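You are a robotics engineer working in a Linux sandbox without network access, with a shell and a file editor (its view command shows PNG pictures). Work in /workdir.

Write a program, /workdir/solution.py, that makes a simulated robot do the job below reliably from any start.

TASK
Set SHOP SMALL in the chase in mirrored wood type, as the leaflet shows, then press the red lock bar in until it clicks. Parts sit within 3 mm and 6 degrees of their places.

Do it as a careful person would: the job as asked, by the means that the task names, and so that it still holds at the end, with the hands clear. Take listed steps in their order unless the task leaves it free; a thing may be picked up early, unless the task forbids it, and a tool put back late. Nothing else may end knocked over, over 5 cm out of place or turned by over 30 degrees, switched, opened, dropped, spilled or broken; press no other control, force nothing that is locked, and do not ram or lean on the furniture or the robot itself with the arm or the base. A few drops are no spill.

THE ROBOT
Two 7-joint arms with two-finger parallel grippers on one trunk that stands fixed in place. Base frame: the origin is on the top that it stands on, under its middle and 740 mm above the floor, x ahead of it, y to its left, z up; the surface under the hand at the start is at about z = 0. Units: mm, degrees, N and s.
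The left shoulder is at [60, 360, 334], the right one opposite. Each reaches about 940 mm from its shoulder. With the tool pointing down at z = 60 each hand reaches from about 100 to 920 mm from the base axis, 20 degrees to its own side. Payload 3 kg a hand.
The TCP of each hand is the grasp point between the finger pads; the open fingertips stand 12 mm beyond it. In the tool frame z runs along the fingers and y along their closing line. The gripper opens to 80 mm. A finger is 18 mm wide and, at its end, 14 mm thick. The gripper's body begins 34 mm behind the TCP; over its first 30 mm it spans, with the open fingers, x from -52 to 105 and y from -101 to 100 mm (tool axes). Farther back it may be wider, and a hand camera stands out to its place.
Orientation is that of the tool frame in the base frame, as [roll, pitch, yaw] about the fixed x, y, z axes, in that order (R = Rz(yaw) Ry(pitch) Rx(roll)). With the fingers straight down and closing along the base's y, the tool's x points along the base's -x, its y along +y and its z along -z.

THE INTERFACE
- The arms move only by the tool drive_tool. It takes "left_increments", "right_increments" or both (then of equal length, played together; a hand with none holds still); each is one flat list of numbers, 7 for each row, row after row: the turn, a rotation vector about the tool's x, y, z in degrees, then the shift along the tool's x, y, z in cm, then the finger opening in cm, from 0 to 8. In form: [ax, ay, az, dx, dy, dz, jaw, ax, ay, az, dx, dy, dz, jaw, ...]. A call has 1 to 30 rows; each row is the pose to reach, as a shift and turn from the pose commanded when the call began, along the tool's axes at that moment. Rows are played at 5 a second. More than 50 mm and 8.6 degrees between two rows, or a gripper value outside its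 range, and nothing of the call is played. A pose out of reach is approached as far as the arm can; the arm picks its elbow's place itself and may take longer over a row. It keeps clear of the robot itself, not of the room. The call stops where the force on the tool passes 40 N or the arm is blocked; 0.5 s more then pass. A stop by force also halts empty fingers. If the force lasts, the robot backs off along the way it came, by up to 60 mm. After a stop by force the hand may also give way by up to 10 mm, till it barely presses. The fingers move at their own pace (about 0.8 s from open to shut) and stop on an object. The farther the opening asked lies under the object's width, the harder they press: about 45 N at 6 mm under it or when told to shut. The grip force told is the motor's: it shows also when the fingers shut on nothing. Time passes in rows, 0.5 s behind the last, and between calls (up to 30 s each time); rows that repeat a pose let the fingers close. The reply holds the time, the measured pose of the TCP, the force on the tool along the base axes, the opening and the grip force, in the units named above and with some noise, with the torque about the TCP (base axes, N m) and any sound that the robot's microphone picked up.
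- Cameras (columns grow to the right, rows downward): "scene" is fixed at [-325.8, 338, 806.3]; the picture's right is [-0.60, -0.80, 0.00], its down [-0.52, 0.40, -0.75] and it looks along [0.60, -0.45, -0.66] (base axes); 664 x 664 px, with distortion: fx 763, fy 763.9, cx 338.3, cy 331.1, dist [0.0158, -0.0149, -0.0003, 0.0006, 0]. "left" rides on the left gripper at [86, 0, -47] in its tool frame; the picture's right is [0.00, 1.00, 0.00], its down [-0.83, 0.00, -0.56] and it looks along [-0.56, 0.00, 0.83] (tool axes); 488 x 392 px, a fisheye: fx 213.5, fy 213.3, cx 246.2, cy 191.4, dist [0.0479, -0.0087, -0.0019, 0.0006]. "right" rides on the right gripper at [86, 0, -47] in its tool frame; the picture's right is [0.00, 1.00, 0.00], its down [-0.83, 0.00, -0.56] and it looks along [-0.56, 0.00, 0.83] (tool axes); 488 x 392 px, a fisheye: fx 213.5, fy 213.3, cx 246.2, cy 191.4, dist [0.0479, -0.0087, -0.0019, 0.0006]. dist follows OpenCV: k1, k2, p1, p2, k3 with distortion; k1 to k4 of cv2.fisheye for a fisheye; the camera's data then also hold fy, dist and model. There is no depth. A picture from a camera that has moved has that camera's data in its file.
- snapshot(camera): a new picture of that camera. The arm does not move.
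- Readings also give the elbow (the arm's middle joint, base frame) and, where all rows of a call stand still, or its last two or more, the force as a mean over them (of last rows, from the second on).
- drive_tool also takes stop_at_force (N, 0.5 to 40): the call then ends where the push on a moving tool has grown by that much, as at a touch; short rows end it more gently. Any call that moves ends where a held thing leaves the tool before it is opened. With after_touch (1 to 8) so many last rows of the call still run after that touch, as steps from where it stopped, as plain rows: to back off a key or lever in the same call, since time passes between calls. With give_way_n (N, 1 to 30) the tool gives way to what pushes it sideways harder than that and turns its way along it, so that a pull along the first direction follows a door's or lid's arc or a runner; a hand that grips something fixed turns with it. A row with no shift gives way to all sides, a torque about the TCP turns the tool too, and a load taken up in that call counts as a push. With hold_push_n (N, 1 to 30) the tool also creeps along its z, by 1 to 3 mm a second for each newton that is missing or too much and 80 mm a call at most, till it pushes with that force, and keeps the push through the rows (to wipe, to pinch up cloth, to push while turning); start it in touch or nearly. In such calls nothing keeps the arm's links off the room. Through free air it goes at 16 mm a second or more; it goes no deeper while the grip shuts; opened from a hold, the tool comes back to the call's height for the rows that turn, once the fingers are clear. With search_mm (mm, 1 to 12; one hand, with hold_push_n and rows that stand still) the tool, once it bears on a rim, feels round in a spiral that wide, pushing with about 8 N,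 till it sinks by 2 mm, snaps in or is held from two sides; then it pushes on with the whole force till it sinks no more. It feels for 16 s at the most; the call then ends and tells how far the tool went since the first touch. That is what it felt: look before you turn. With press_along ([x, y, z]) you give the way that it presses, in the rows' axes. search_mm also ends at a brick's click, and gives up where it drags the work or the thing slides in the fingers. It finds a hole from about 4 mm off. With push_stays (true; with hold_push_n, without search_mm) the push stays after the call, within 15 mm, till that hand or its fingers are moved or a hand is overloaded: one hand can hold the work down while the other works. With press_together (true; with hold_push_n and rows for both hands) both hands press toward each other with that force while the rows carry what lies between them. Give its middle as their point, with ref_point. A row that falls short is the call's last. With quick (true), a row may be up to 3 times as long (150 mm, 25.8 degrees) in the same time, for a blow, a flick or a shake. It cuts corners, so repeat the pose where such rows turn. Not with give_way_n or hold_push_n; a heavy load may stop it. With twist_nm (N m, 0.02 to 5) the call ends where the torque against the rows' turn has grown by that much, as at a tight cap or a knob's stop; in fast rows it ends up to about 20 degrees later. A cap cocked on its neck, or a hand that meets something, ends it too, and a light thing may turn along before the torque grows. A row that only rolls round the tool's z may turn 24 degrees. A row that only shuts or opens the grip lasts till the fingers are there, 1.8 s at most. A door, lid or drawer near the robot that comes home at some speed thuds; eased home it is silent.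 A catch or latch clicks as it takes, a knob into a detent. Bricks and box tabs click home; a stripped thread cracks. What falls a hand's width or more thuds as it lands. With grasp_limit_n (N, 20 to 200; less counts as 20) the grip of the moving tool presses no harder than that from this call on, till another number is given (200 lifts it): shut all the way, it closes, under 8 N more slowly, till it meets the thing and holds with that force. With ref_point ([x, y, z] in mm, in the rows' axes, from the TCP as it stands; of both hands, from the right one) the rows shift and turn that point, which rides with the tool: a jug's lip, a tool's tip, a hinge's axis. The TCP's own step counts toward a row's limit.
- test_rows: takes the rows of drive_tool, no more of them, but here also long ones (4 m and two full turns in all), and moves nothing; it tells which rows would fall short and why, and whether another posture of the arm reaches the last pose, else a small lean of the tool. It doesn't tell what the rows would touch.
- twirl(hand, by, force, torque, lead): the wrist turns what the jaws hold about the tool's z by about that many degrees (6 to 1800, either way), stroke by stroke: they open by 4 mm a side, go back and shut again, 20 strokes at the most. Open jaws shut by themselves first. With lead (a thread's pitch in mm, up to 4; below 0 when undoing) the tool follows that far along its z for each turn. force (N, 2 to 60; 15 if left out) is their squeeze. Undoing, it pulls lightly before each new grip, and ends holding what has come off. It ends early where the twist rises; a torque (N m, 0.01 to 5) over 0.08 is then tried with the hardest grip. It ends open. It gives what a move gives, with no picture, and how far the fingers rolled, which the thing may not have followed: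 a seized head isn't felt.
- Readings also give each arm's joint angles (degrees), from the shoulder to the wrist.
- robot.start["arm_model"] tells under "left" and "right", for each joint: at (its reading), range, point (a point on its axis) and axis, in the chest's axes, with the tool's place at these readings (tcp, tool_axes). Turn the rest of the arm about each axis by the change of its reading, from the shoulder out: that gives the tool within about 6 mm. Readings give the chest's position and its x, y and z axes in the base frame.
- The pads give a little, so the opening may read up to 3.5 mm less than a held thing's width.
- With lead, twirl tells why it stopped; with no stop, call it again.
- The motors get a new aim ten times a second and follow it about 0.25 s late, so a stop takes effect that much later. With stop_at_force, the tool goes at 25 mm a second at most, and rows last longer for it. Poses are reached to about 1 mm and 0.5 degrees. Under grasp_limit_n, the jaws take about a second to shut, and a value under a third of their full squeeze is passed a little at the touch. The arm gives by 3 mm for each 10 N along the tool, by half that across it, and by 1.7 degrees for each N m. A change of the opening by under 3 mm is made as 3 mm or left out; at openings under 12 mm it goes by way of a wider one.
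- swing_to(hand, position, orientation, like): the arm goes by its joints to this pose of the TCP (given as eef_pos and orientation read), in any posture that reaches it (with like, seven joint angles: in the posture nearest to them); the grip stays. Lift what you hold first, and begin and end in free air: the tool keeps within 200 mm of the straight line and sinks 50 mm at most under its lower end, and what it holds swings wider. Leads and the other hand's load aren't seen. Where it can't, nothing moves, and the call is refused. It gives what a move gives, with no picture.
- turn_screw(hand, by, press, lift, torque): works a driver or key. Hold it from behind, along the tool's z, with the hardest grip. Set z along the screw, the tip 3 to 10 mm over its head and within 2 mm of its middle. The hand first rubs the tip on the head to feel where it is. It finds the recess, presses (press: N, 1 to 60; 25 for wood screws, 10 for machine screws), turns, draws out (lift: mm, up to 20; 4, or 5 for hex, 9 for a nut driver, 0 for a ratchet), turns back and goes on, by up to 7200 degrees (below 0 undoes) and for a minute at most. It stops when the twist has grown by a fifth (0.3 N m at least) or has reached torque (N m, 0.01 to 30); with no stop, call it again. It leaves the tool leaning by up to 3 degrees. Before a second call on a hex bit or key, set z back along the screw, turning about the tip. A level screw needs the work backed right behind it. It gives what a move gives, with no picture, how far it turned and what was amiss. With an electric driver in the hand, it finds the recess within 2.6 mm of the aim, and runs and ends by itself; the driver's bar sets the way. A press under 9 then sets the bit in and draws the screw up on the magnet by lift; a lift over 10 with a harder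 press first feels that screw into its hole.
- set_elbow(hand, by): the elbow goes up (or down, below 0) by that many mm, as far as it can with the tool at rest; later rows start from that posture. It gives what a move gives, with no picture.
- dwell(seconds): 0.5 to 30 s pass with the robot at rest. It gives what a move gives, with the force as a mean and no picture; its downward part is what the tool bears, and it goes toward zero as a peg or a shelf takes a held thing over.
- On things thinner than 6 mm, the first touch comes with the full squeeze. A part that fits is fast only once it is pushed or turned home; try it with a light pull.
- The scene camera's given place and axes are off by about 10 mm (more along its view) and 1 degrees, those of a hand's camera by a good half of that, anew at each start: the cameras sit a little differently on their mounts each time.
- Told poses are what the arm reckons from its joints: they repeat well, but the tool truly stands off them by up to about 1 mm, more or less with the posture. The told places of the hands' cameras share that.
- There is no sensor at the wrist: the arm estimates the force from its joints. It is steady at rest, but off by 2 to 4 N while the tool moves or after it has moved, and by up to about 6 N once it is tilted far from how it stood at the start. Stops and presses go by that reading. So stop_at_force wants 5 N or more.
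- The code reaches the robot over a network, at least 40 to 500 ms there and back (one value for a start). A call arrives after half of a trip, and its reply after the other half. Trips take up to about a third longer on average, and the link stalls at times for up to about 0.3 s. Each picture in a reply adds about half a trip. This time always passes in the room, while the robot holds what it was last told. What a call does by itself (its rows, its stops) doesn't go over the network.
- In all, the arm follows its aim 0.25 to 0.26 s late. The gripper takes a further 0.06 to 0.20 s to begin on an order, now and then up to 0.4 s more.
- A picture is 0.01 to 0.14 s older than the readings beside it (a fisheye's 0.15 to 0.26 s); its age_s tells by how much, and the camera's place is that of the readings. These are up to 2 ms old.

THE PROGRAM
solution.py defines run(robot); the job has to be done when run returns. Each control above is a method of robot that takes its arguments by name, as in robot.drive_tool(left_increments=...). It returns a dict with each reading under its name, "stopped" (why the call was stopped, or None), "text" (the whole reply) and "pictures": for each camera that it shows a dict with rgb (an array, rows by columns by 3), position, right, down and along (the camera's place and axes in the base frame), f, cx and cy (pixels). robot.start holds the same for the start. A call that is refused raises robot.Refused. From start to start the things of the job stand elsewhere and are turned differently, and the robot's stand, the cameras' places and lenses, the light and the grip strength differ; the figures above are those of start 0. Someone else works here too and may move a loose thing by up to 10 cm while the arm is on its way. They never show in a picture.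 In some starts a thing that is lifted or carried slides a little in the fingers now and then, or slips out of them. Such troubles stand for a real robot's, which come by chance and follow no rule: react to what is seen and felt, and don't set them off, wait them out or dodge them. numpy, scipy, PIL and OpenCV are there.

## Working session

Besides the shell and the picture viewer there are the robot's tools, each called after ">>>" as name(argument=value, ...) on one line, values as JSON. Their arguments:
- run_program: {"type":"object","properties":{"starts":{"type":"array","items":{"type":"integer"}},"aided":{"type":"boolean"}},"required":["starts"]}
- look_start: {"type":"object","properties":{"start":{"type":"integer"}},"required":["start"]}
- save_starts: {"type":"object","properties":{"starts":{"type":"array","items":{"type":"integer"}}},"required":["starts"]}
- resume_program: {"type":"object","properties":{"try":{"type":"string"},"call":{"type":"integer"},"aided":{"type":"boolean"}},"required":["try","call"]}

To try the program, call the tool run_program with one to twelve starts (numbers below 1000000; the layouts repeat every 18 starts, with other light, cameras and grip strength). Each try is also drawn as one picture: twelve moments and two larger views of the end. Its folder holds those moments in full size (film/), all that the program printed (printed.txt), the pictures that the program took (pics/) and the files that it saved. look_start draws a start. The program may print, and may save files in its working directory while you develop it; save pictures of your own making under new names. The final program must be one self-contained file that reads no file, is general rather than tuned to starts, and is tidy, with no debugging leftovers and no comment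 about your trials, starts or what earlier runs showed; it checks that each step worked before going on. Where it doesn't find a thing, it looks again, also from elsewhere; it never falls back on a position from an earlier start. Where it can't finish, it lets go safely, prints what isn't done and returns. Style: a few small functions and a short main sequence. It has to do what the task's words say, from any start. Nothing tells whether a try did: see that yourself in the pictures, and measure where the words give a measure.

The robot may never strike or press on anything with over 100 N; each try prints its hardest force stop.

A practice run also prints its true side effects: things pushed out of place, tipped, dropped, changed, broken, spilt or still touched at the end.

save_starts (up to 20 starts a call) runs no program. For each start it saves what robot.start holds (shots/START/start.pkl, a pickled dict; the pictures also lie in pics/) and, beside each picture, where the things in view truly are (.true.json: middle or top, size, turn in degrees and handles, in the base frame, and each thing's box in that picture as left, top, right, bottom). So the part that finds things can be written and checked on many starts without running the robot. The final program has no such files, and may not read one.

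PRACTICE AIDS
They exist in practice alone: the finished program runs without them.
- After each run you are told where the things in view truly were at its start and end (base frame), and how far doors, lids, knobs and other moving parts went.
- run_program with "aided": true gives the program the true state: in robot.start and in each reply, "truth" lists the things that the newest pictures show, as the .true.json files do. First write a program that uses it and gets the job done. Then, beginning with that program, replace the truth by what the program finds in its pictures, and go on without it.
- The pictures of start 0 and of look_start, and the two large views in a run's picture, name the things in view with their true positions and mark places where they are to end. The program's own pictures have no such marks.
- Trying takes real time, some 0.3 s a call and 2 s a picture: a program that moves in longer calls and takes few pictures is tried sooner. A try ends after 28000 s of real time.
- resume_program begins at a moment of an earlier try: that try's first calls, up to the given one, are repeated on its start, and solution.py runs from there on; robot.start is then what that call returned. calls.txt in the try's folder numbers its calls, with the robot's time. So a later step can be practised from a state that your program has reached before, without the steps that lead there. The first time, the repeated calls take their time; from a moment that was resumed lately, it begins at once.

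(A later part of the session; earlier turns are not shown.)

```bash
cd /workdir/dev; wc -l p*.py dbg.py x_job.py; cat p1_geometry.py
```

```text
  252 p1_geometry.py
  379 p2_vision.py
  195 p3_arm.py
  344 p4_job.py
  306 p5_main.py
   38 dbg.py
   21 x_job.py
 1535 total
"""Set SHOP SMALL in the chase in mirrored wood type and press the lock bar home.

The hand cameras find the chase, the leaflet and the parts by fitting their outlines.
Each part is gripped from above, measured against the chase while it hangs over it, lowered
with room to spare and slid home. A part that can't be gripped that way is first laid out anew.
Units are mm, degrees and N; poses are 4 x 4 matrices in the base frame.
"""
import itertools
from contextlib import suppress
from dataclasses import dataclass, replace
from functools import cache

import cv2
import numpy as np
from numpy.linalg import inv, norm
from scipy.fft import fft2, ifft2
from scipy.optimize import least_squares
from scipy.sparse.csgraph import dijkstra
from scipy.spatial.transform import Rotation


class Setback(Exception):
    """A step didn't work; looking and trying again may help."""


# ------------------------------------------------------------------ geometry

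def pose(x=0, y=0, z=0, rx=0, ry=0, rz=0):
    """A shift and a rotation vector as a matrix."""
    return frame((x, y, z), Rotation.from_rotvec([rx, ry, rz], degrees=True))


def frame(place, rotation):
    T = np.eye(4)
    T[:3, :3], T[:3, 3] = rotation.as_matrix(), place
    return T


def offset(T):
    """The shift and the rotation vector of a pose."""
    return np.r_[T[:3, 3], Rotation.from_matrix(T[:3, :3]).as_rotvec(degrees=True)]


def apart(A, B):
    """Distance and angle between two poses."""
    step = offset(inv(A) @ B)
    return norm(step[:3]), norm(step[3:])


def near(A, B, mm=15, degrees=10):
    shift, turn = apart(A, B)
    return shift < mm and turn < degrees


def heading(T):
    return np.degrees(np.arctan2(T[1, 0], T[0, 0]))


def carried(T, points):
    return points @ np.swapaxes(T[..., :3, :3], -1, -2) + T[..., None, :3, 3]


def unit(v):
    return v / (norm(v, axis=-1, keepdims=True) + 1e-9)


def box(low, high, within=np.eye(4)):
    return within @ pose(*np.add(low, high) / 2), np.subtract(high, low) / 2


def placed(T, boxes, margin=0):
    return [(T @ middle, half + margin) for middle, half in boxes]


def outline(boxes, spacing):
    """Points on the faces of boxes."""
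    points = []
    for middle, half in boxes:
        steps = [np.linspace(-1, 1, int(np.ceil(2 * h / spacing)) + 1) for h in half]
        grid = np.array(list(itertools.product(*steps)))
        points.append(carried(middle, grid[abs(grid).max(1) == 1] * half))
    return np.vstack(points)


def distance(points, boxes):
    """Signed distance from each point to the nearest box."""
    least = np.full(points.shape[:-1], np.inf)
    for middle, half in boxes:
        d = abs((points - middle[:3, 3]) @ middle[:3, :3]) - half
        least = np.minimum(least, norm(np.maximum(d, 0), axis=-1) + np.minimum(d.max(-1), 0))
    return least


def hidden(eye, points, boxes):
    """Whether a box stands between the eye and each point."""
    hit = np.zeros(points.shape[:-1], bool)
    for middle, half in boxes:
        start, ray = (eye - middle[:3, 3]) @ middle[:3, :3], (points - eye) @ middle[:3, :3] + 1e-9
        a, b = (-half - start) / ray, (half - start) / ray
        enter, leave = np.minimum(a, b).max(-1), np.maximum(a, b).min(-1)
        hit |= (enter < leave) & (leave > 0) & (enter < 0.99)
    return hit


# ------------------------------------------------------------------ the things of the job

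# Colour weights that are high on a thing and low around it, in a picture where the bench is (1, 1, 1).
DARK, PALE, RED, WHITE, WOOD = (-0.5, -0.5, 0), (0.3, 0.4, 0.3), (1, -1, 0), (0, 0, 0.6), (1, 0, -0.6)

SHOULDER = 19.7    # the height of a letter's wood, on which its black face stands

# The ways in which a part may lie: upright, on its sides, on its ends and upside down.
RESTS = [np.eye(4), pose(ry=90), pose(ry=-90), pose(rx=90), pose(rx=-90), pose(ry=180)]


def rectangle(x, y, middle=0):
    return [(-x, middle - y), (x, middle - y), (x, middle + y), (-x, middle + y)]


def rest_of(T):
    """The number of the rest that is nearest to a pose."""
    return int(np.argmax([rest[2, :3] @ T[2, :3] for rest in RESTS]))


def edges(colour, layers, spacing=2):
    """Samples along the edges of a solid that is given as (height, polygon) layers.

    A row holds a point, the normals of the two faces that meet there, and the colour weights.
    """
    rings = np.array([[(x, y, z) for x, y in polygon] for z, polygon in layers], float)
    ahead = np.roll(rings, -1, axis=1)
    sides = unit(np.cross((ahead - rings)[:-1], rings[1:] - rings[:-1]))
    cap = np.tile([0, 0, 1.0], (1, rings.shape[1], 1))
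    faces = np.concatenate([-cap, sides, cap])
    lines = [(rings, ahead, faces[:-1], faces[1:]), (rings[:-1], rings[1:], np.roll(sides, 1, axis=1), sides)]
    rows = []
    for group in lines:
        for a, b, one, other in zip(*(g.reshape(-1, 3) for g in group)):
            count = int(norm(b - a) / spacing)
            rows += [[*(a + (b - a) * (i + 1) / count), *one, *other, *colour] for i in range(count - 1)]
    return np.array(rows)


def top_face(model, up):
    """Those edge samples that lie round the faces that look up, made to count as seen from any side."""
    rows = np.vstack([model, model[:, np.r_[:3, 6:9, 3:6, 9:12]]])
    rows = rows[rows[:, 3:6] @ up > 0.7]
    rows[:, 6:9] = 0.01 * rows[:, 6:9] - rows[:, 3:6]
    return rows


def prism(polygon, bottom, top):
    return [(bottom, polygon), (top, polygon)]


def cloud(solids, spacing):
    """Points that fill solids; a polygon that lies inside another is a hole."""
    points = []
    for z in np.arange(0.5, max(s[-1][0] for s in solids), max(spacing, 1.5)):
        sheet = np.zeros((401, 401), np.uint8)
        polygons = [np.int32(np.array(s[-1][1]) / spacing * 16 + 3200) for s in solids if s[0][0] <= z <= s[-1][0]]
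        cv2.fillPoly(sheet, polygons, 1, shift=4)
        y, x = np.nonzero(sheet)
        points.append(np.column_stack([(x - 200) * spacing, (y - 200) * spacing, np.full(len(x), z)]))
    return np.vstack(points)


class Kind:
    """What a part looks like and how it is held. Its frame is at the middle of its foot, z up."""

    def __init__(self, colour, solids, boxes, either_way, grip, holds):
        self.colour, self.boxes, self.either_way = colour, boxes, either_way
        self.edges = np.vstack([edges(DARK if colour == 'black' else RED, s) for s in solids])
        self.cloud = cloud(solids, 1.0 if colour == 'black' else 1.5)
        self.skin = outline(boxes, 22)
        self.size = np.ptp(self.skin, axis=0)
        self.grip = grip      # TCP height and width, for setting it in the chase
        self.holds = holds    # point, closing axis and width, for laying it out anew

    def body(self, colour):
        """The edges of the wood under a letter's face."""
        return edges(colour, prism(rectangle(*self.size[:2] / 2), 0, SHOULDER), 1.5)

    def resting(self, turn):
        """Its pose on the bench at the origin, turned in this way."""
        skin = carried(turn, self.skin)
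        return pose(*-(skin.min(0) + skin.max(0))[:2] / 2, -skin[:, 2].min()) @ turn

    def next_rests(self, rest):
        """The rests that are a quarter turn about a closing line nearer to upright than this one."""
        direct = [i for i, R in enumerate(RESTS) for _, axis, _ in self.holds if abs(np.cross(R[2, :3], (0, 0, 1))[axis]) > 0.5]
        return [] if rest == 0 else [0] if rest in direct else sorted(set(direct))


def letter(width, either_way, *strokes):
    holds = [((x, 0, 11), 1, 42) for x in (0, 2 - width / 2, width / 2 - 2)] + [((0, y, 11), 0, width) for y in (0, -16, 16)]
    return Kind('black', [prism(s, SHOULDER, 23) for s in strokes], [box((-width / 2, -21, 0), (width / 2, 21, 23))],
                either_way, (23.5, 42), holds + [((0, 0, 11), 2, 22)])


def spacer(x, y, grip, holds):
    return Kind('brown', [prism(rectangle(x, y), 0, 17)], [box((-x, -y, 0), (x, y, 18))], True, grip, holds)


def twice(half):
    """A polygon from its half, by a half turn."""
    return half + [(-x, -y) for x, y in half]


def mirrored(half):
    """A polygon from its right half."""
    return half + [(-x, y) for x, y in reversed(half) if x]


KINDS = {
    'S': letter(24, True, twice([(-5, -19), (5, -19), (10.5, -13.5), (10.5, -7.5), (4.5, -7.5), (4.5, -13),
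                                 (-4.5, -13), (-4.5, -3), (5, -3), (10.5, 2.5), (10.5, 13.5)])),
    'H': letter(28, True, twice([(-12.5, -19), (-6.5, -19), (-6.5, -3), (6.5, -3), (6.5, -19), (12.5, -19)])),
    'O': letter(26, True, twice([(-6, -19), (6, -19), (11.5, -13.5), (11.5, 13.5)]), rectangle(5.5, 13)[::-1]),
    'P': letter(22, False, [(3.5, -19), (9.5, -19), (9.5, 19), (-4, 19), (-9.5, 13.5), (-9.5, 1), (-4, -4.5),
                            (3.5, -4.5)], rectangle(3.5, 5.75, 7.25)[::-1]),
    'M': letter(35, False, mirrored([(0, -9.5), (10, 7), (10, -19), (16, -19), (16, 19), (9.5, 19), (0, 3)])),
    'A': letter(31, False, mirrored([(5, -9), (7.8, -19), (14, -19), (4.8, 19)]), [(-3, -3), (0, 9), (3, -3)]),
    'L': letter(20, False, [(-8.5, -19), (8.5, -19), (8.5, 19), (2.5, 19), (2.5, -13), (-8.5, -13)]),
    'block': spacer(15, 21, (23.5, 42), [((x, 0, 9), 1, 42) for x in (0, -12, 12)] +
                    [((0, y, 9), 0, 30) for y in (0, -16, 16)] + [((0, 0, 9), 2, 18)]),
    'strip': spacer(65, 5, (19, 10), [((x, 0, 9), 1, 10) for x in (0, -50, 50)] +
                    [((x, 0, 9), 2, 18) for x in (0, -50, 50)]),
    'bar': Kind('red', [[(0.2, rectangle(63, 6.7)), (6, rectangle(65.2, 9.7)), (14.7, rectangle(65.2, 9.7))],
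                        prism(rectangle(24.5, 5.4), 14.7, 35.7)],
                [box((-63, -8, 0), (63, 8, 7)), box((-65, -10, 7), (65, 10, 15)), box((-25, -6, 15), (25, 6, 36))],
                True, (37.5, 12), [((0, 0, 28), 0, 50), ((-48, 0, 7.5), 2, 15), ((48, 0, 7.5), 2, 15)]),
}

# The chase's frame is on the bench under the middle of its opening, y away from the lock bar.
BED, RIM, HALF_WIDTH, HALF_DEPTH = 6.0, 16.0, 65.6, 57.6
OUTSIDE, OPENING, LABEL = rectangle(83.6, 75.6), rectangle(HALF_WIDTH, HALF_DEPTH), rectangle(45.1, 6.7, -66.5)
CHASE_EDGES = np.vstack([edges(DARK, prism(OUTSIDE, BED, RIM), 6), edges(DARK, prism(OPENING[::-1], BED, RIM), 6),
                         edges(RED, prism(LABEL, RIM, RIM + 0.1), 4),
                         edges(RED, prism(rectangle(59.9, 3.7, -47.2), BED, BED + 0.1), 4)])
CHASE_CLOUD = cloud([prism(p, RIM - 4, RIM) for p in (OUTSIDE, OPENING, LABEL)], 3.0)
CHASE_WALLS = [box((-84, y, 0), (84, y + 18.4, RIM)) for y in (-76, HALF_DEPTH)] + \
              [box((x, -76, 0), (x + 18.4, 76, RIM)) for x in (-84, HALF_WIDTH)]
CHASE_PLATE = [box((-100, -93, 0), (100, 93, BED)), box((-120, -12, 0), (120, 12, BED))]

# The leaflet's frame is under the middle of its lower edge, y away from the reader.
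SHEET = pose(rx=63)
LEAFLET_EDGES = edges(WHITE, prism(rectangle(210, 148.5, 148.5), -0.1, 0), 12)
LEAFLET_BOXES = [box((-210, 0, -6), (210, 297, 0), SHEET), box((-210, 0, 0), (210, 193, 4)),
                 box((-160, 100, 0), (160, 193, 200))]
```

```bash
cd /workdir/dev; cat p3_arm.py
```

```text
# ------------------------------------------------------------------ the arms

DOWN = pose(ry=180)
LIFT = 40    # how far a hand hovers above where it grips or lets go
PARK = np.array([-45.0, -35, 0, 125, 0, 90, -45])    # joint angles with the hand up and out to the side
TUCKED = (-65, 0, 165, 0, 80)    # the middle joints' angles with the hand drawn in, to pass the camera mast
PALM = [box((-24, -101, -100), (24, 101, -34)), box((-52, -45, -85), (-24, 45, -42)),
        box((24, -18, -85), (105, 18, -55)), box((66, -18, -55), (92, 18, -34))]
PALM_POINTS = outline(placed(np.eye(4), PALM, 3), 35)
GUARDED = outline(placed(np.eye(4), PALM[::2], 4) + PALM[1:2], 30)    # the robot keeps these 105 mm from its posts
MAST = [box((-48, -48, 0), (48, 48, 100)), box((-112, -30, 95), (78, 30, 128)),
        box((-25, -25, 0), (25, 25, 900), pose(z=110, ry=-18))]


def fingers(opening):
    """Tips and shanks, in the tool frame."""
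    inner = opening / 2
    finger = [box((-9, inner, -9), (9, inner + 14.5, 12)), box((-11, inner, -36), (11, inner + 26, -9))]
    return finger + placed(pose(rz=180), finger)


@cache
def hand_points(opening):
    return np.vstack([PALM_POINTS, outline(fingers(opening)[::2], 9.5), outline(fingers(opening)[1::2], 30)])


def raised(T, by=LIFT):
    return pose(z=by) @ T


class Arm:
    def __init__(self, robot, side):
        self.robot, self.side, self.out = robot, side, 1 if side == 'left' else -1
        model, chest = robot.start['arm_model'][side], robot.start['chest position']
        self.zero, self.axes, self.pivots = np.array(model['at']), unit(np.array(model['axis'])), np.add(model['point'], chest)
        self.low, self.high = (np.array(model['range']) + (4, -4)).T
        self.zero_tool = frame(np.add(model['tcp'], chest), Rotation.from_matrix(np.transpose(model['tool_axes'])))
        self.shoulder = self.pivots[0]
        self.base = placed(pose(*self.shoulder[:2]), [box((-155, -95, 0), (72, 95, 20)), box((-135, -70, 0), (62, 70, 140)),
                                                      box((-58, -58, 0), (58, 58, 390))])
        self.posts = [box((x, y, 0), (x, y, 90)) for x, y, _ in (self.shoulder, self.shoulder * (1, -1, 1))]
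        self.mount = np.eye(4)    # how the camera truly sits, against its told place
        self.jaw, self.parked, self.clicked = 80, False, False
        self.note(robot.start)

    def note(self, reply):
        self.tool = frame(reply[f'{self.side}_eef_pos'],
                          Rotation.from_euler('xyz', reply[f'{self.side}_orientation'], degrees=True))
        self.joints = np.array(reply[f'{self.side}_joint angles'])
        self.width = reply[f'{self.side}_grip_width']
        self.clicked |= any(sound in str(reply.get('heard')) for sound in ('snap', 'click'))
        return reply

    def drive(self, poses=(), jaw=None, step=25, rest=0, **options):
        """Go in straight lines through poses, at most step mm a row, and rest there for some rows."""
        self.jaw = self.jaw if jaw is None else jaw
        path = [self.tool]
        for target in poses:
            start, way = path[-1], offset(inv(path[-1]) @ target)
            count = int(max(norm(way[:3]) / step, norm(way[3:]) / min(step, 8))) + 1
            path += [start @ pose(*way * (i + 1) / count) for i in range(count)]
        path = path[1:] + path[-1:] * rest
        for first in range(0, len(path), 30):
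            rows = [offset(inv(self.tool) @ T) for T in path[first:first + 30]]
            flat = [float(v) for row in rows for v in (*row[3:], *row[:3] / 10, self.jaw / 10)]
            reply = self.note(self.robot.drive_tool(**{f'{self.side}_increments': flat}, **options))
            if reply['stopped']:
                return reply
        if apart(self.tool, path[-1])[0] > 8:
            raise Setback(f"the {self.side} hand fell short")
        return reply

    def swing(self, joints, stride):
        """Go to a posture on a straight line of the joints, in legs so short that the arm keeps to it."""
        self.parked = False
        count = int(abs((joints - self.joints) * (1, 1, 1, 1, 1, 1, 0.4)).max() / stride) + 1
        for stop in np.linspace(self.joints, joints, count + 1)[1:]:
            way = self.chain(np.linspace(self.joints, stop, 8))[0][1:]
            turn = Rotation.from_matrix(way[-1, :3, :3]).as_euler('xyz', degrees=True)
            try:
                reply = self.note(self.robot.swing_to(hand=self.side, position=way[-1, :3, 3].tolist(),
                                                      orientation=turn.tolist(), like=stop.tolist()))
            except self.robot.Refused:
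                reply = self.drive(way)
            if reply['stopped'] or not near(self.tool, way[-1], 5):
                raise Setback(f"the {self.side} arm didn't arrive: {reply['stopped']}")

    def chain(self, joints):
        """For postures: the tool's poses, and the points and axes of the joints."""
        T, pivots, axes = np.eye(4)[None].repeat(len(joints), 0), [], []
        for angles, pivot, axis in zip((joints - self.zero).T, self.pivots, self.axes):
            pivots.append(T[:, :3, :3] @ pivot + T[:, :3, 3])
            axes.append(T[:, :3, :3] @ axis)
            link = np.eye(4)[None].repeat(len(joints), 0)
            link[:, :3, :3] = Rotation.from_rotvec(np.outer(angles, axis), degrees=True).as_matrix()
            link[:, :3, 3] = pivot - link[:, :3, :3] @ pivot
            T = T @ link
        return T @ self.zero_tool, np.stack(pivots, 1), np.stack(axes, 1)

    def solve(self, targets, joints, rounds=25):
        """Postures for tool poses, each from a first guess, and whether they reach."""
        step = np.zeros_like(joints)
        for _ in range(rounds):
            tools, pivots, axes = self.chain(joints)
            turn = Rotation.from_matrix(targets[:, :3, :3] @ tools[:, :3, :3].swapaxes(1, 2)).as_rotvec()
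            error = np.hstack([targets[:, :3, 3] - tools[:, :3, 3], 200 * turn])
            stuck = ((joints <= self.low) & (step <= 0)) | ((joints >= self.high) & (step >= 0))
            ease = np.where(stuck, 0.02, (1, 1, 0.4, 1, 1, 1, 1))
            J = np.concatenate([np.cross(axes, tools[:, None, :3, 3] - pivots), 200 * axes], 2) * ease[..., None]
            step = np.degrees(J @ np.linalg.solve(J.swapaxes(1, 2) @ J + 30 * np.eye(6), error[..., None]))[..., 0] * ease
            joints = np.clip(joints + step / np.maximum(1, abs(step).max(1, keepdims=True) / 25), self.low, self.high)
        return joints, norm(error, axis=1) < 0.5

    def links(self, joints):
        """For postures: the tool's poses, and balls that cover the arm from the upper arm on, with their radii."""
        tools, pivots, axes = self.chain(joints)
        elbow, wrist, flange, back = pivots[:, 3], pivots[:, 4], pivots[:, 6], -tools[:, :3, 2]
        balls = [0.4 * pivots[:, 0] + 0.6 * elbow, elbow, (2 * elbow + wrist) / 3, (elbow + 2 * wrist) / 3,
                 wrist + 55 * axes[:, 5], wrist - 55 * axes[:, 5], flange + 107 * back, flange + 30 * back]
        return tools, np.stack(balls, 1), np.array([80, 100, 70, 75, 62, 62, 58, 58])

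    def boxes(self, joints):
        """The room that this arm takes up in a posture."""
        tools, balls, radii = self.links(joints[None])
        shoulder = box((-58, -130, -75), (58, 130, 60), pose(*self.shoulder, rz=-self.out * joints[0]))
        return [*self.base, shoulder, *placed(tools[0], PALM + fingers(80)),
                *[box(ball - 0.9 * r, ball + 0.9 * r) for ball, r in zip(balls[0], radii)]]

    def room(self, tools, points, obstacles):
        """For tool poses: the least gap between points that ride with the tool and obstacles, or the arms' bases."""
        return np.minimum(distance(carried(tools, points), [*obstacles, *placed(np.eye(4), self.base, 8)]).min(1),
                          distance(carried(tools, GUARDED), self.posts).min(1) - 105)

    def clearance(self, joints, points, tall, low=()):
        """For postures: the least gap to tall and low obstacles. The points ride with the tool."""
        tools, balls, radii = self.links(joints)
        return np.min([self.room(tools, points, [*tall, *low]),
                       (distance(balls, [*tall, *low[:1]]) - radii).min(1),
                       (distance(balls[:, 4:], self.base) - radii[4:]).min(1)], axis=0)

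    def postures(self, targets, tall, lift=LIFT):
        """For tool poses: the easiest posture a lift above each, from which it is reached, and its cost (inf if none)."""
        shapes = np.array([(*shape, roll) for roll in (-135, 45) for shape in
                           [(0, 20, 0, 130, 0, 30), (-30, 15, 10, 163, -115, 0), (30, 15, -10, 163, 115, 0)]], float)
        targets = np.repeat(targets, len(shapes), axis=0)
        guesses = np.resize(shapes, (len(targets), 7))
        reach = targets[:, :2, 3] - self.shoulder[:2]
        guesses[:, 0] -= self.out * np.degrees(np.arctan2(reach[:, 1], reach[:, 0]))
        lower, reached = self.solve(targets, guesses)
        upper, hovers = self.solve(raised(targets, lift), lower, 8)
        good = reached & hovers & (abs(upper - lower).max(1) < 30) & (abs(lower[:, 2]) < 80) & (lower[:, 3] > 35)
        cost = np.where(good, 0, np.inf)
        for joints in (lower[good], upper[good]) if good.any() else ():
            gap = self.clearance(joints, PALM_POINTS, tall)
            slack = np.minimum(joints - self.low, self.high - joints)
            cost[good] += (np.where(gap > 0, np.exp(-abs(gap) / 8), np.inf) + np.exp(-slack / 5).sum(1)
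                           + (joints[:, 2] / 70) ** 2 + (joints[:, 4] / 120) ** 2 + np.exp((35 - joints[:, 3]) / 12))
        best = cost.reshape(-1, len(shapes)).argmin(1) + np.arange(0, len(cost), len(shapes))
        return upper[best], cost[best]

    def detour(self, start, goal, clearance):
        """The postures to swing through on a short and low way to a goal posture; None if none is clear."""
        allowed = min(2, *clearance(np.array([start, goal])) - 1)
        asides = [(0, 0, 25), (0, 0, 60), (0, 0, 140), (0, 0, 280), *[(x, y, 40) for x, y in rectangle(80, 80)], (-170, 0, 60)]
        guesses = np.repeat(np.linspace(start, goal, 5), len(asides), axis=0)
        targets = self.chain(guesses)[0]
        targets[:, :3, 3] += np.tile(asides, (5, 1))
        stops = self.solve(targets, guesses, 15)[0]
        stops = np.vstack([start, goal, stops[clearance(stops) > 2]])
        costs = norm(stops[:, None] - stops, axis=2) + 15 + 0.3 * self.chain(stops)[0][:, 2, 3]
        clear = {}
        while len(clear) < 400:
            before, path = dijkstra(costs, indices=0, return_predecessors=True)[1], [1]
            if before[1] < 0:
                break
            while path[0]:
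                path.insert(0, before[path[0]])
            for a, b in set(zip(path, path[1:])) - set(clear):
                steps = np.linspace(stops[a], stops[b], int(abs(stops[a] - stops[b]).max() / 3) + 3)
                clear[a, b] = clearance(steps).min() >= allowed
                costs[a, b] *= clear[a, b]
            if all(clear[leg] for leg in zip(path, path[1:])):
                return list(stops[path[1:]])
        return None

    def route(self, start, goal, points, tall, low):
        """The postures to swing through on a clear way, if need be with the hand drawn in."""
        for stops in ([start, goal], [start, *[np.r_[end[0], TUCKED, end[6]] for end in (start, goal)], goal]):
            ways = [self.detour(a, b, lambda joints: self.clearance(joints, points, tall, low))
                    for a, b in zip(stops, stops[1:])]
            if None not in ways:
                return sum(ways, [])
        raise Setback(f'the {self.side} arm finds no clear way')
```

```bash
cd /workdir/dev; cat p4_job.py
```

```text
# ------------------------------------------------------------------ what is where

def slab(height):
    return box((-2000, -2000, -500), (2000, 2000, height))


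def hand_at(x, y, z, heading):
    """A tool pose with the fingers down and the camera looking along a heading."""
    return pose(x, y, z, rz=heading) @ DOWN


# Hand poses from which the left camera looks over the bench; the right one's are their mirror images.
OVERVIEW = [(420, 250, 310, 0), (400, 220, 310, 180)]
SEARCH = [(450, 480, 200, 0), (380, 480, 200, 180), (330, 60, 200, 0), (300, 60, 220, 180), (400, 250, 200, 90),
          (400, 250, 200, -90), (160, 160, 290, 180), (-20, 90, 320, 180), (640, 330, 320, -90), (640, 330, 320, 90)]


class Bench:
    """The robot at its bench, and what it knows of the things there."""

    def __init__(self, robot):
        self.robot = robot
        self.arms = [Arm(robot, 'left'), Arm(robot, 'right')]
        self.chase = self.leaflet = None
        self.loose, self.set = [], []
        self.missed = {}    # where parts were last before they went missing
        self.laid = []      # the names of the parts that were laid out anew
        self.failed = []    # arms and tool poses with which a grip went wrong

    @property
    def clicked(self):
        return any(arm.clicked for arm in self.arms)

    def other(self, arm):
        return self.arms[1 - self.arms.index(arm)]

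    def tall(self, arm, parked=True):
        """What an arm has to keep clear of, with the other arm parked or as it stands."""
        other = self.other(arm)
        leaflet = [slab(275)] if self.leaflet is None else placed(self.leaflet, LEAFLET_BOXES, 8)
        return leaflet + placed(np.eye(4), MAST + other.boxes(PARK if parked else other.joints), 6)

    def low(self, but=None):
        """The bench, the chase and the parts, which the fingers have to keep clear of."""
        parts = [b for part in self.loose + self.set if part is not but for b in part.boxes(1.5)]
        return [slab(1.5)] + placed(self.chase, CHASE_WALLS + CHASE_PLATE, 1) + parts

    def travel(self, arm, joints, load=None):
        """Swing an arm to a posture above all parts, with the other arm out of its way."""
        other = self.other(arm)
        if not other.parked and joints is not PARK:
            self.travel(other, PARK)
        points = np.vstack([hand_points(round(arm.width)), *([] if load is None else [load])])
        floor = np.clip(arm.chain(np.array([arm.joints, joints]))[0][:, 2, 3].min() - 50, 32, 70)
        low = [slab(floor)] + [b for part in self.loose + self.set if part.middle[2] > 17 for b in part.boxes(3)]
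        for stop in arm.route(arm.joints, joints, points, self.tall(arm, parked=False), low):
            arm.swing(stop, 50 if load is None else 25)
        arm.parked = joints is PARK

    def hover(self, arm, tool):
        joints, cost = arm.postures(tool[None], self.tall(arm), 0)
        if np.isinf(cost[0]):
            raise Setback(f"the {arm.side} hand can't get there")
        self.travel(arm, joints[0])

    def snap(self, arm, jaw=None):
        arm.drive(jaw=jaw, rest=2 if jaw in (None, arm.jaw) else 5)
        other = self.other(arm)
        picture = self.robot.snapshot(camera=arm.side)['pictures'][arm.side]
        return View(picture, arm, MAST + arm.base + other.boxes(other.joints))

    def views(self, arm, tools):
        """Pictures from those of some tool poses that the arm can get to."""
        for tool in tools:
            try:
                self.hover(arm, tool)
            except Setback:
                continue
            yield self.snap(arm, 80)

    def sweep(self, spots):
        for arm in self.arms:
            yield from self.views(arm, [hand_at(x, arm.out * y, z, arm.out * turn) for x, y, z, turn in spots])

    def blinds(self):
        return placed(self.leaflet, LEAFLET_BOXES, 6) + placed(self.chase, [box((-85, -77, 0), (85, 77, RIM + 1))]) + \
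            [b for part in self.set for b in part.boxes(1)]

    def notice(self, view):
        """Bring the list of loose parts up to date with a view."""
        found, kept = find_parts(view, self.blinds()), []
        for old in self.loose:
            again = refit(old, view, placed(self.leaflet, LEAFLET_BOXES, 6))
            twins = [part for part in found if distance(part.middle[None], old.boxes(6)) < 0]
            found = [part for part in found if part not in twins]
            best = min(twins + [again] * bool(again.support > 0.5), key=lambda part: part.doubt, default=None)
            if old.doubt and best and best.doubt < max(old.doubt, 350):
                kept.append(best)
            elif not old.doubt or best or again.doubt - 400 * (1 - again.support) > 400:
                kept.append(old)
            else:
                self.missed[old.name] = old.middle
        self.loose = kept + found

    def survey(self):
        """Find the chase, the leaflet and the parts, and measure against the chase how the cameras sit."""
        for arm in self.arms:
            arm.drive([raised(arm.tool, max(0, 320 - arm.tool[2, 3]))], 80)
        views, further = list(self.sweep(OVERVIEW)), self.sweep([(x, y, 320, turn) for x, y, _, turn in SEARCH])
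        self.chase, self.leaflet = find_chase(views), find_leaflet(views)
        while self.chase is None or self.leaflet is None:
            views.append(next(further, None))
            if views[-1] is None:
                raise Setback("the chase or the leaflet can't be found")
            self.chase, self.leaflet = find_chase(views), find_leaflet(views)
        for arm in self.arms[::-1]:
            close = list(itertools.islice(self.views(arm, self.chase @ headings(90) @ hand_at(-15, 0, 120, 0)), 3))
            views += close
            self.chase = calibrate(arm, [(view, *fit_chase(view, self.chase)) for view in close], self.chase)
            self.chase = calibrate(arm, [(view, *fit(CHASE_EDGES, [view], self.chase, (5, 5, 5, 1, 1, 2), (5, 4, 3, 2, 2)))
                                         for view in views if view.arm is arm], self.chase)
        self.leaflet = fit_leaflet(views, self.leaflet)[0]
        for view in views:
            self.notice(view)

    def views_round(self, place):
        """Pictures of a place from as many sides as an arm can get to, each from as near as it can."""
        for turn in (0, 90, 180, 270, 45, 135, 225, 315):
            tools = [pose(*place[:2], rz=turn) @ hand_at(-back, 0, z, 0) for back, z in ((0, 120), (60, 170), (140, 270))]
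            arms = sorted(self.arms, key=lambda arm: arm.parked)
            yield from itertools.islice((view for arm in arms for view in self.views(arm, tools)), 1)

    def search(self, name, place):
        """Look from all sides for a part near a place, however it lies; return it (None if not there) and the views."""
        views, self.missed[name] = list(itertools.islice(self.views_round(place), 4)), place
        blinds = placed(self.leaflet, LEAFLET_BOXES, 6) + placed(self.chase, CHASE_WALLS)
        part = find_lost(name, views, place, self.loose + self.set, blinds) if len(views) > 1 else None
        self.loose += [part] if part else []
        for view in views:
            self.notice(view)
        if part:
            propped = distance(carried(part.flat, part.kind.skin), self.low(but=part)[1:] + blinds).min() < 4
            if near(part.flat, part.pose, *((3, 4) if propped else (6, 15))):
                part.pose, part.doubt = part.flat, 300 * (rest_of(part.pose) == 0)
        return part, views

    def looks(self, name):
        """Ever wider looks for a part: where it went missing, over the whole bench, and closely place by place."""
        last = self.missed.get(name, self.chase[:3, 3])
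        if name in self.missed:
            part, _ = self.search(name, last)
            if part and norm((part.middle - last)[:2]) < 5:
                part.doubt = 0    # it was there all along
            yield
        for view in self.sweep(OVERVIEW + SEARCH):
            yield self.notice(view)
        places = [np.array((x, y)) for x in (100, 310, 520) for y in range(-525, 526, 210)]
        for place in sorted(places, key=lambda place: norm(place - last[:2])):
            yield self.search(name, place)

    def find(self, name):
        """A loose part of this name; the one nearest to the chase goes first."""
        for _ in itertools.chain([None], self.looks(name)):
            parts = [part for part in self.loose if part.name == name]
            if parts:
                return min(parts, key=lambda part: norm(part.middle - self.chase[:3, 3]))
        raise Setback(f"the {name} can't be found")


# ------------------------------------------------------------------ choosing a grip

SPARE = 12    # how much wider than a part the fingers come down


@dataclass(eq=False)
class Grip:
    pose: np.ndarray       # of the tool in the part's frame, once the jaws are shut
    width: float
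    cost: float = 0
    let_go: np.ndarray = None    # how it leaves the part on the bench, at the origin
    twist: float = 0       # the jaws may come down turned or shifted, and draw the part in as they shut
    shift: float = 0

    @property
    def opening(self):
        return round(self.width + SPARE + 2 * abs(self.shift) + abs(self.twist) / 2)

    def tool(self, T):
        """The tool's pose at a part in this pose, before the jaws shut."""
        tool = T @ self.pose
        return pose(*tool[:3, 3], rz=self.twist) @ pose(*-tool[:3, 3]) @ tool @ pose(y=self.shift)


@dataclass
class Move:
    """A way to carry a part, with the arm's postures above both ends."""
    arm: Arm
    grip: Grip
    start: np.ndarray
    cost: float
    goal: np.ndarray = None
    end: np.ndarray = None
    sets: bool = False    # into the chase, rather than on to the bench


def setting_grips(kind):
    height, width = kind.grip
    return [Grip(pose(z=height, rz=turn) @ DOWN, width) for turn in (0, 180)]


@cache
def all_grips(kind):
    """Grips from all sides and at several depths, with enough of the pads on the part."""
    onto, pad = [pose(rz=90), np.eye(4), pose(rx=90)], np.array([(x, 0, z) for x in range(-8, 9, 2) for z in range(-8, 12, 2)])
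    grips = [Grip(pose(*point) @ onto[axis] @ pose(ry=lean) @ pose(z=back, rz=turn) @ DOWN, width,
                  back / 10 + 0.6 * any(point[:2]))
             for point, axis, width in kind.holds for lean in np.arange(0, 360, 7.5) for turn in (0, 180)
             for back in (0, 4, 7, 10, 14, 18)]
    return [g for g in grips if distance(carried(g.pose, hand_points(g.width + 3)), kind.boxes).min() > 0.5
            and (distance(carried(g.pose, pad), kind.boxes) < 0).mean() > 0.15]


def strain(grip, T):
    """The cost of the hand's lean at a part that lies on the bench in this pose; inf if the hand can't be there."""
    tool = T @ grip.pose
    free = tool[2, 2] < -0.49 and abs(tool[2, 1]) < 0.2 and carried(tool, hand_points(grip.opening))[:, 2].min() > 1.5
    return (np.degrees(np.arccos(min(1, -tool[2, 2]))) / 35) ** 2 if free else np.inf


@cache
def laying_grips(kind, before, after):
    """Grips that take a part from one rest to another, the easiest first.

    As the hand can't lean far, a rolled part may be let go a little tipped, so that it settles by itself.
    """
    lying, flat, rated = kind.resting(RESTS[before]), kind.resting(RESTS[after]), []
    skin = carried(flat, kind.skin)
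    for grip in [g for g in all_grips(kind) if strain(g, lying) < np.inf]:
        axis = (flat @ grip.pose)[:3, 1]
        foot = abs(skin[skin[:, 2] < 0.5] @ np.cross(axis, (0, 0, 1))).max()
        safe = 0.65 * np.degrees(np.arctan2(foot, skin[:, 2].max() / 2)) * (before != after)
        ends = [kind.resting(pose(0, 0, 0, *axis * tip) @ flat) for tip in (0, -12, 12, -22, 22) if abs(tip) <= safe]
        options = [replace(grip, let_go=T, cost=grip.cost + (carried(T, kind.skin)[:, 2].max() - skin[:, 2].max()) / 12)
                   for T in ends]
        rated.append(min(((g.cost + strain(g, lying) + strain(g, g.let_go), g) for g in options), key=lambda r: r[0]))
    return [grip for rating, grip in sorted(rated, key=lambda r: r[0]) if rating < np.inf]


def sweeping(grips):
    """Grips for a part in a tight spot."""
    for grip, twist, shift in itertools.product(grips, (-30, -15, 0, 15, 30), (-24, -12, 0, 12, 24)):
        grip = replace(grip, cost=grip.cost + abs(twist) / 15 + abs(shift) / 12, twist=twist, shift=shift)
        if grip.opening <= 80:
            yield grip


def approaches(bench, arm, part, tools, grips):
    """For grips at tool poses: the postures above them and their costs (inf where the hand has no room)."""
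    joints, costs, tall = np.zeros((len(tools), 7)), np.full(len(tools), np.inf), bench.tall(arm)
    obstacles = [b for b in tall + bench.low(but=part) if distance(tools[:, :3, 3], [b]).min(initial=np.inf) < 170]
    lean = np.degrees(np.arccos(np.clip(-tools[:, 2, 2], -1, 1)))
    openings, ease = np.array([g.opening for g in grips]), (lean / 35) ** 2 + [g.cost for g in grips]
    for opening in set(openings):
        mine = (lean < 61) & (abs(tools[:, 2, 1]) < 0.5) & (openings == opening)
        gap = arm.room(tools[mine], hand_points(opening), obstacles)
        costs[mine] = np.where(gap > 0, np.exp(-abs(gap) / 2) + ease[mine], np.inf)
    costs[np.argsort(costs)[400:]] = np.inf
    free = np.isfinite(costs)
    if free.any():
        joints[free], effort = arm.postures(tools[free], tall)
        costs[free] += effort
    return joints, costs


def pickups(bench, part, grips):
    """The ways to take a part up with these grips, the easiest first."""
    moves, tools = [], np.array([g.tool(part.pose) for g in grips]).reshape(-1, 4, 4)
    for arm in bench.arms:
        for grip, tool, start, cost in zip(grips, tools, *approaches(bench, arm, part, tools, grips)):
            failures = np.isfinite(cost) and sum(arm is a and near(T, tool) for a, T in bench.failed)
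            if np.isfinite(cost) and failures < 2:
                there = near(arm.tool, raised(tool))
                moves.append(Move(arm, grip, start, cost + 0.4 * arm.parked + 4 * failures - 2 * there))
    return sorted(moves, key=lambda move: move.cost)


def endings(bench, arm, kind, grip, goal):
    """For the poses that a part may have at its goal: the cost of getting there with a grip, the pose and the posture."""
    goals = np.array([goal, goal @ pose(rz=180)] if kind.either_way else [goal])
    ends, costs = arm.postures(goals @ grip.pose, bench.tall(arm), LIFT - BED)
    return zip(costs, goals, ends)


def plan_setting(bench, part, goal):
    """The easiest move that takes an upright part straight to its goal in the chase; None if there is none."""
    moves = [replace(move, goal=T, end=end, sets=True, cost=move.cost + cost + abs(end - move.start).max() / 400)
             for move in pickups(bench, part, setting_grips(part.kind))
             for cost, T, end in endings(bench, move.arm, part.kind, move.grip, goal)
             if np.isfinite(cost) and part.pose[2, 2] > 0.996]
    return min(moves, key=lambda move: move.cost, default=None)


def free_spots(bench, part, count):
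    """Places near the chase with room for a part and the fingers, the roomiest first."""
    spots = carried(bench.chase, np.array([(x, y, 3.0) for x in range(-360, 361, 30) for y in range(-210, 31, 30)]))
    tall = placed(bench.leaflet, LEAFLET_BOXES) + MAST + [b for arm in bench.arms for b in arm.base]
    room = np.minimum(distance(spots, bench.low(but=part)[1:]) - part.kind.size.max() / 2, distance(spots, tall) - 110)
    chosen = []
    for i in np.argsort(-room):
        if room[i] > 12 and len(chosen) < count and all(norm(spots[i] - spot) > 80 for spot in chosen):
            chosen.append(spots[i])
    return [pose(x, y) for x, y, _ in chosen]


def plan_laying(bench, part, goal, count=6):
    """A move that lays a part out on the bench: a roll nearer to upright if that is easy, else in a handier place."""
    kind, rest, moves = part.kind, rest_of(part.pose), []
    rolls = min(2, len(kind.next_rests(rest)))
    spots = np.array([spot @ turn for spot in free_spots(bench, part, count) for turn in headings(45)]).reshape(-1, 4, 4)

    def reach(arm, grip, T):
        return approaches(bench, arm, part, spots @ T @ grip.pose, [Grip(grip.pose, grip.width)] * len(spots))

    @cache
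    def onward(after):
        """For each spot: the cost of the move that has to follow."""
        grips = [g for last in kind.next_rests(after) for g in laying_grips(kind, after, last)[:4]] or setting_grips(kind)
        return np.min([reach(arm, grip, kind.resting(RESTS[after]))[1]
                       + (0 if after else np.log1p(min(e[0] for e in endings(bench, arm, kind, grip, goal))))
                       for arm in bench.arms for grip in grips], axis=0)

    aims = [(after, laying_grips(kind, rest, after)) for after in [*kind.next_rests(rest), rest]]
    for after, grips in aims + [(rest, sweeping(aims[-1][1]))]:
        extra = (4 + 2 * bench.laid.count(part.name)) * rolls * (after == rest)
        for move in pickups(bench, part, list(grips))[:8]:
            ends, costs = reach(move.arm, move.grip, move.grip.let_go)
            moves += [replace(move, goal=spot @ move.grip.let_go, end=end,
                              cost=move.cost + cost + extra + abs(end - move.start).max() / 200)
                      for spot, end, cost in zip(spots, ends, costs + onward(after)) if np.isfinite(cost)]
        if any(move.cost < 5.5 + 2.5 * rolls + extra for move in moves):
            break
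    return min(moves, key=lambda move: move.cost, default=None)
```

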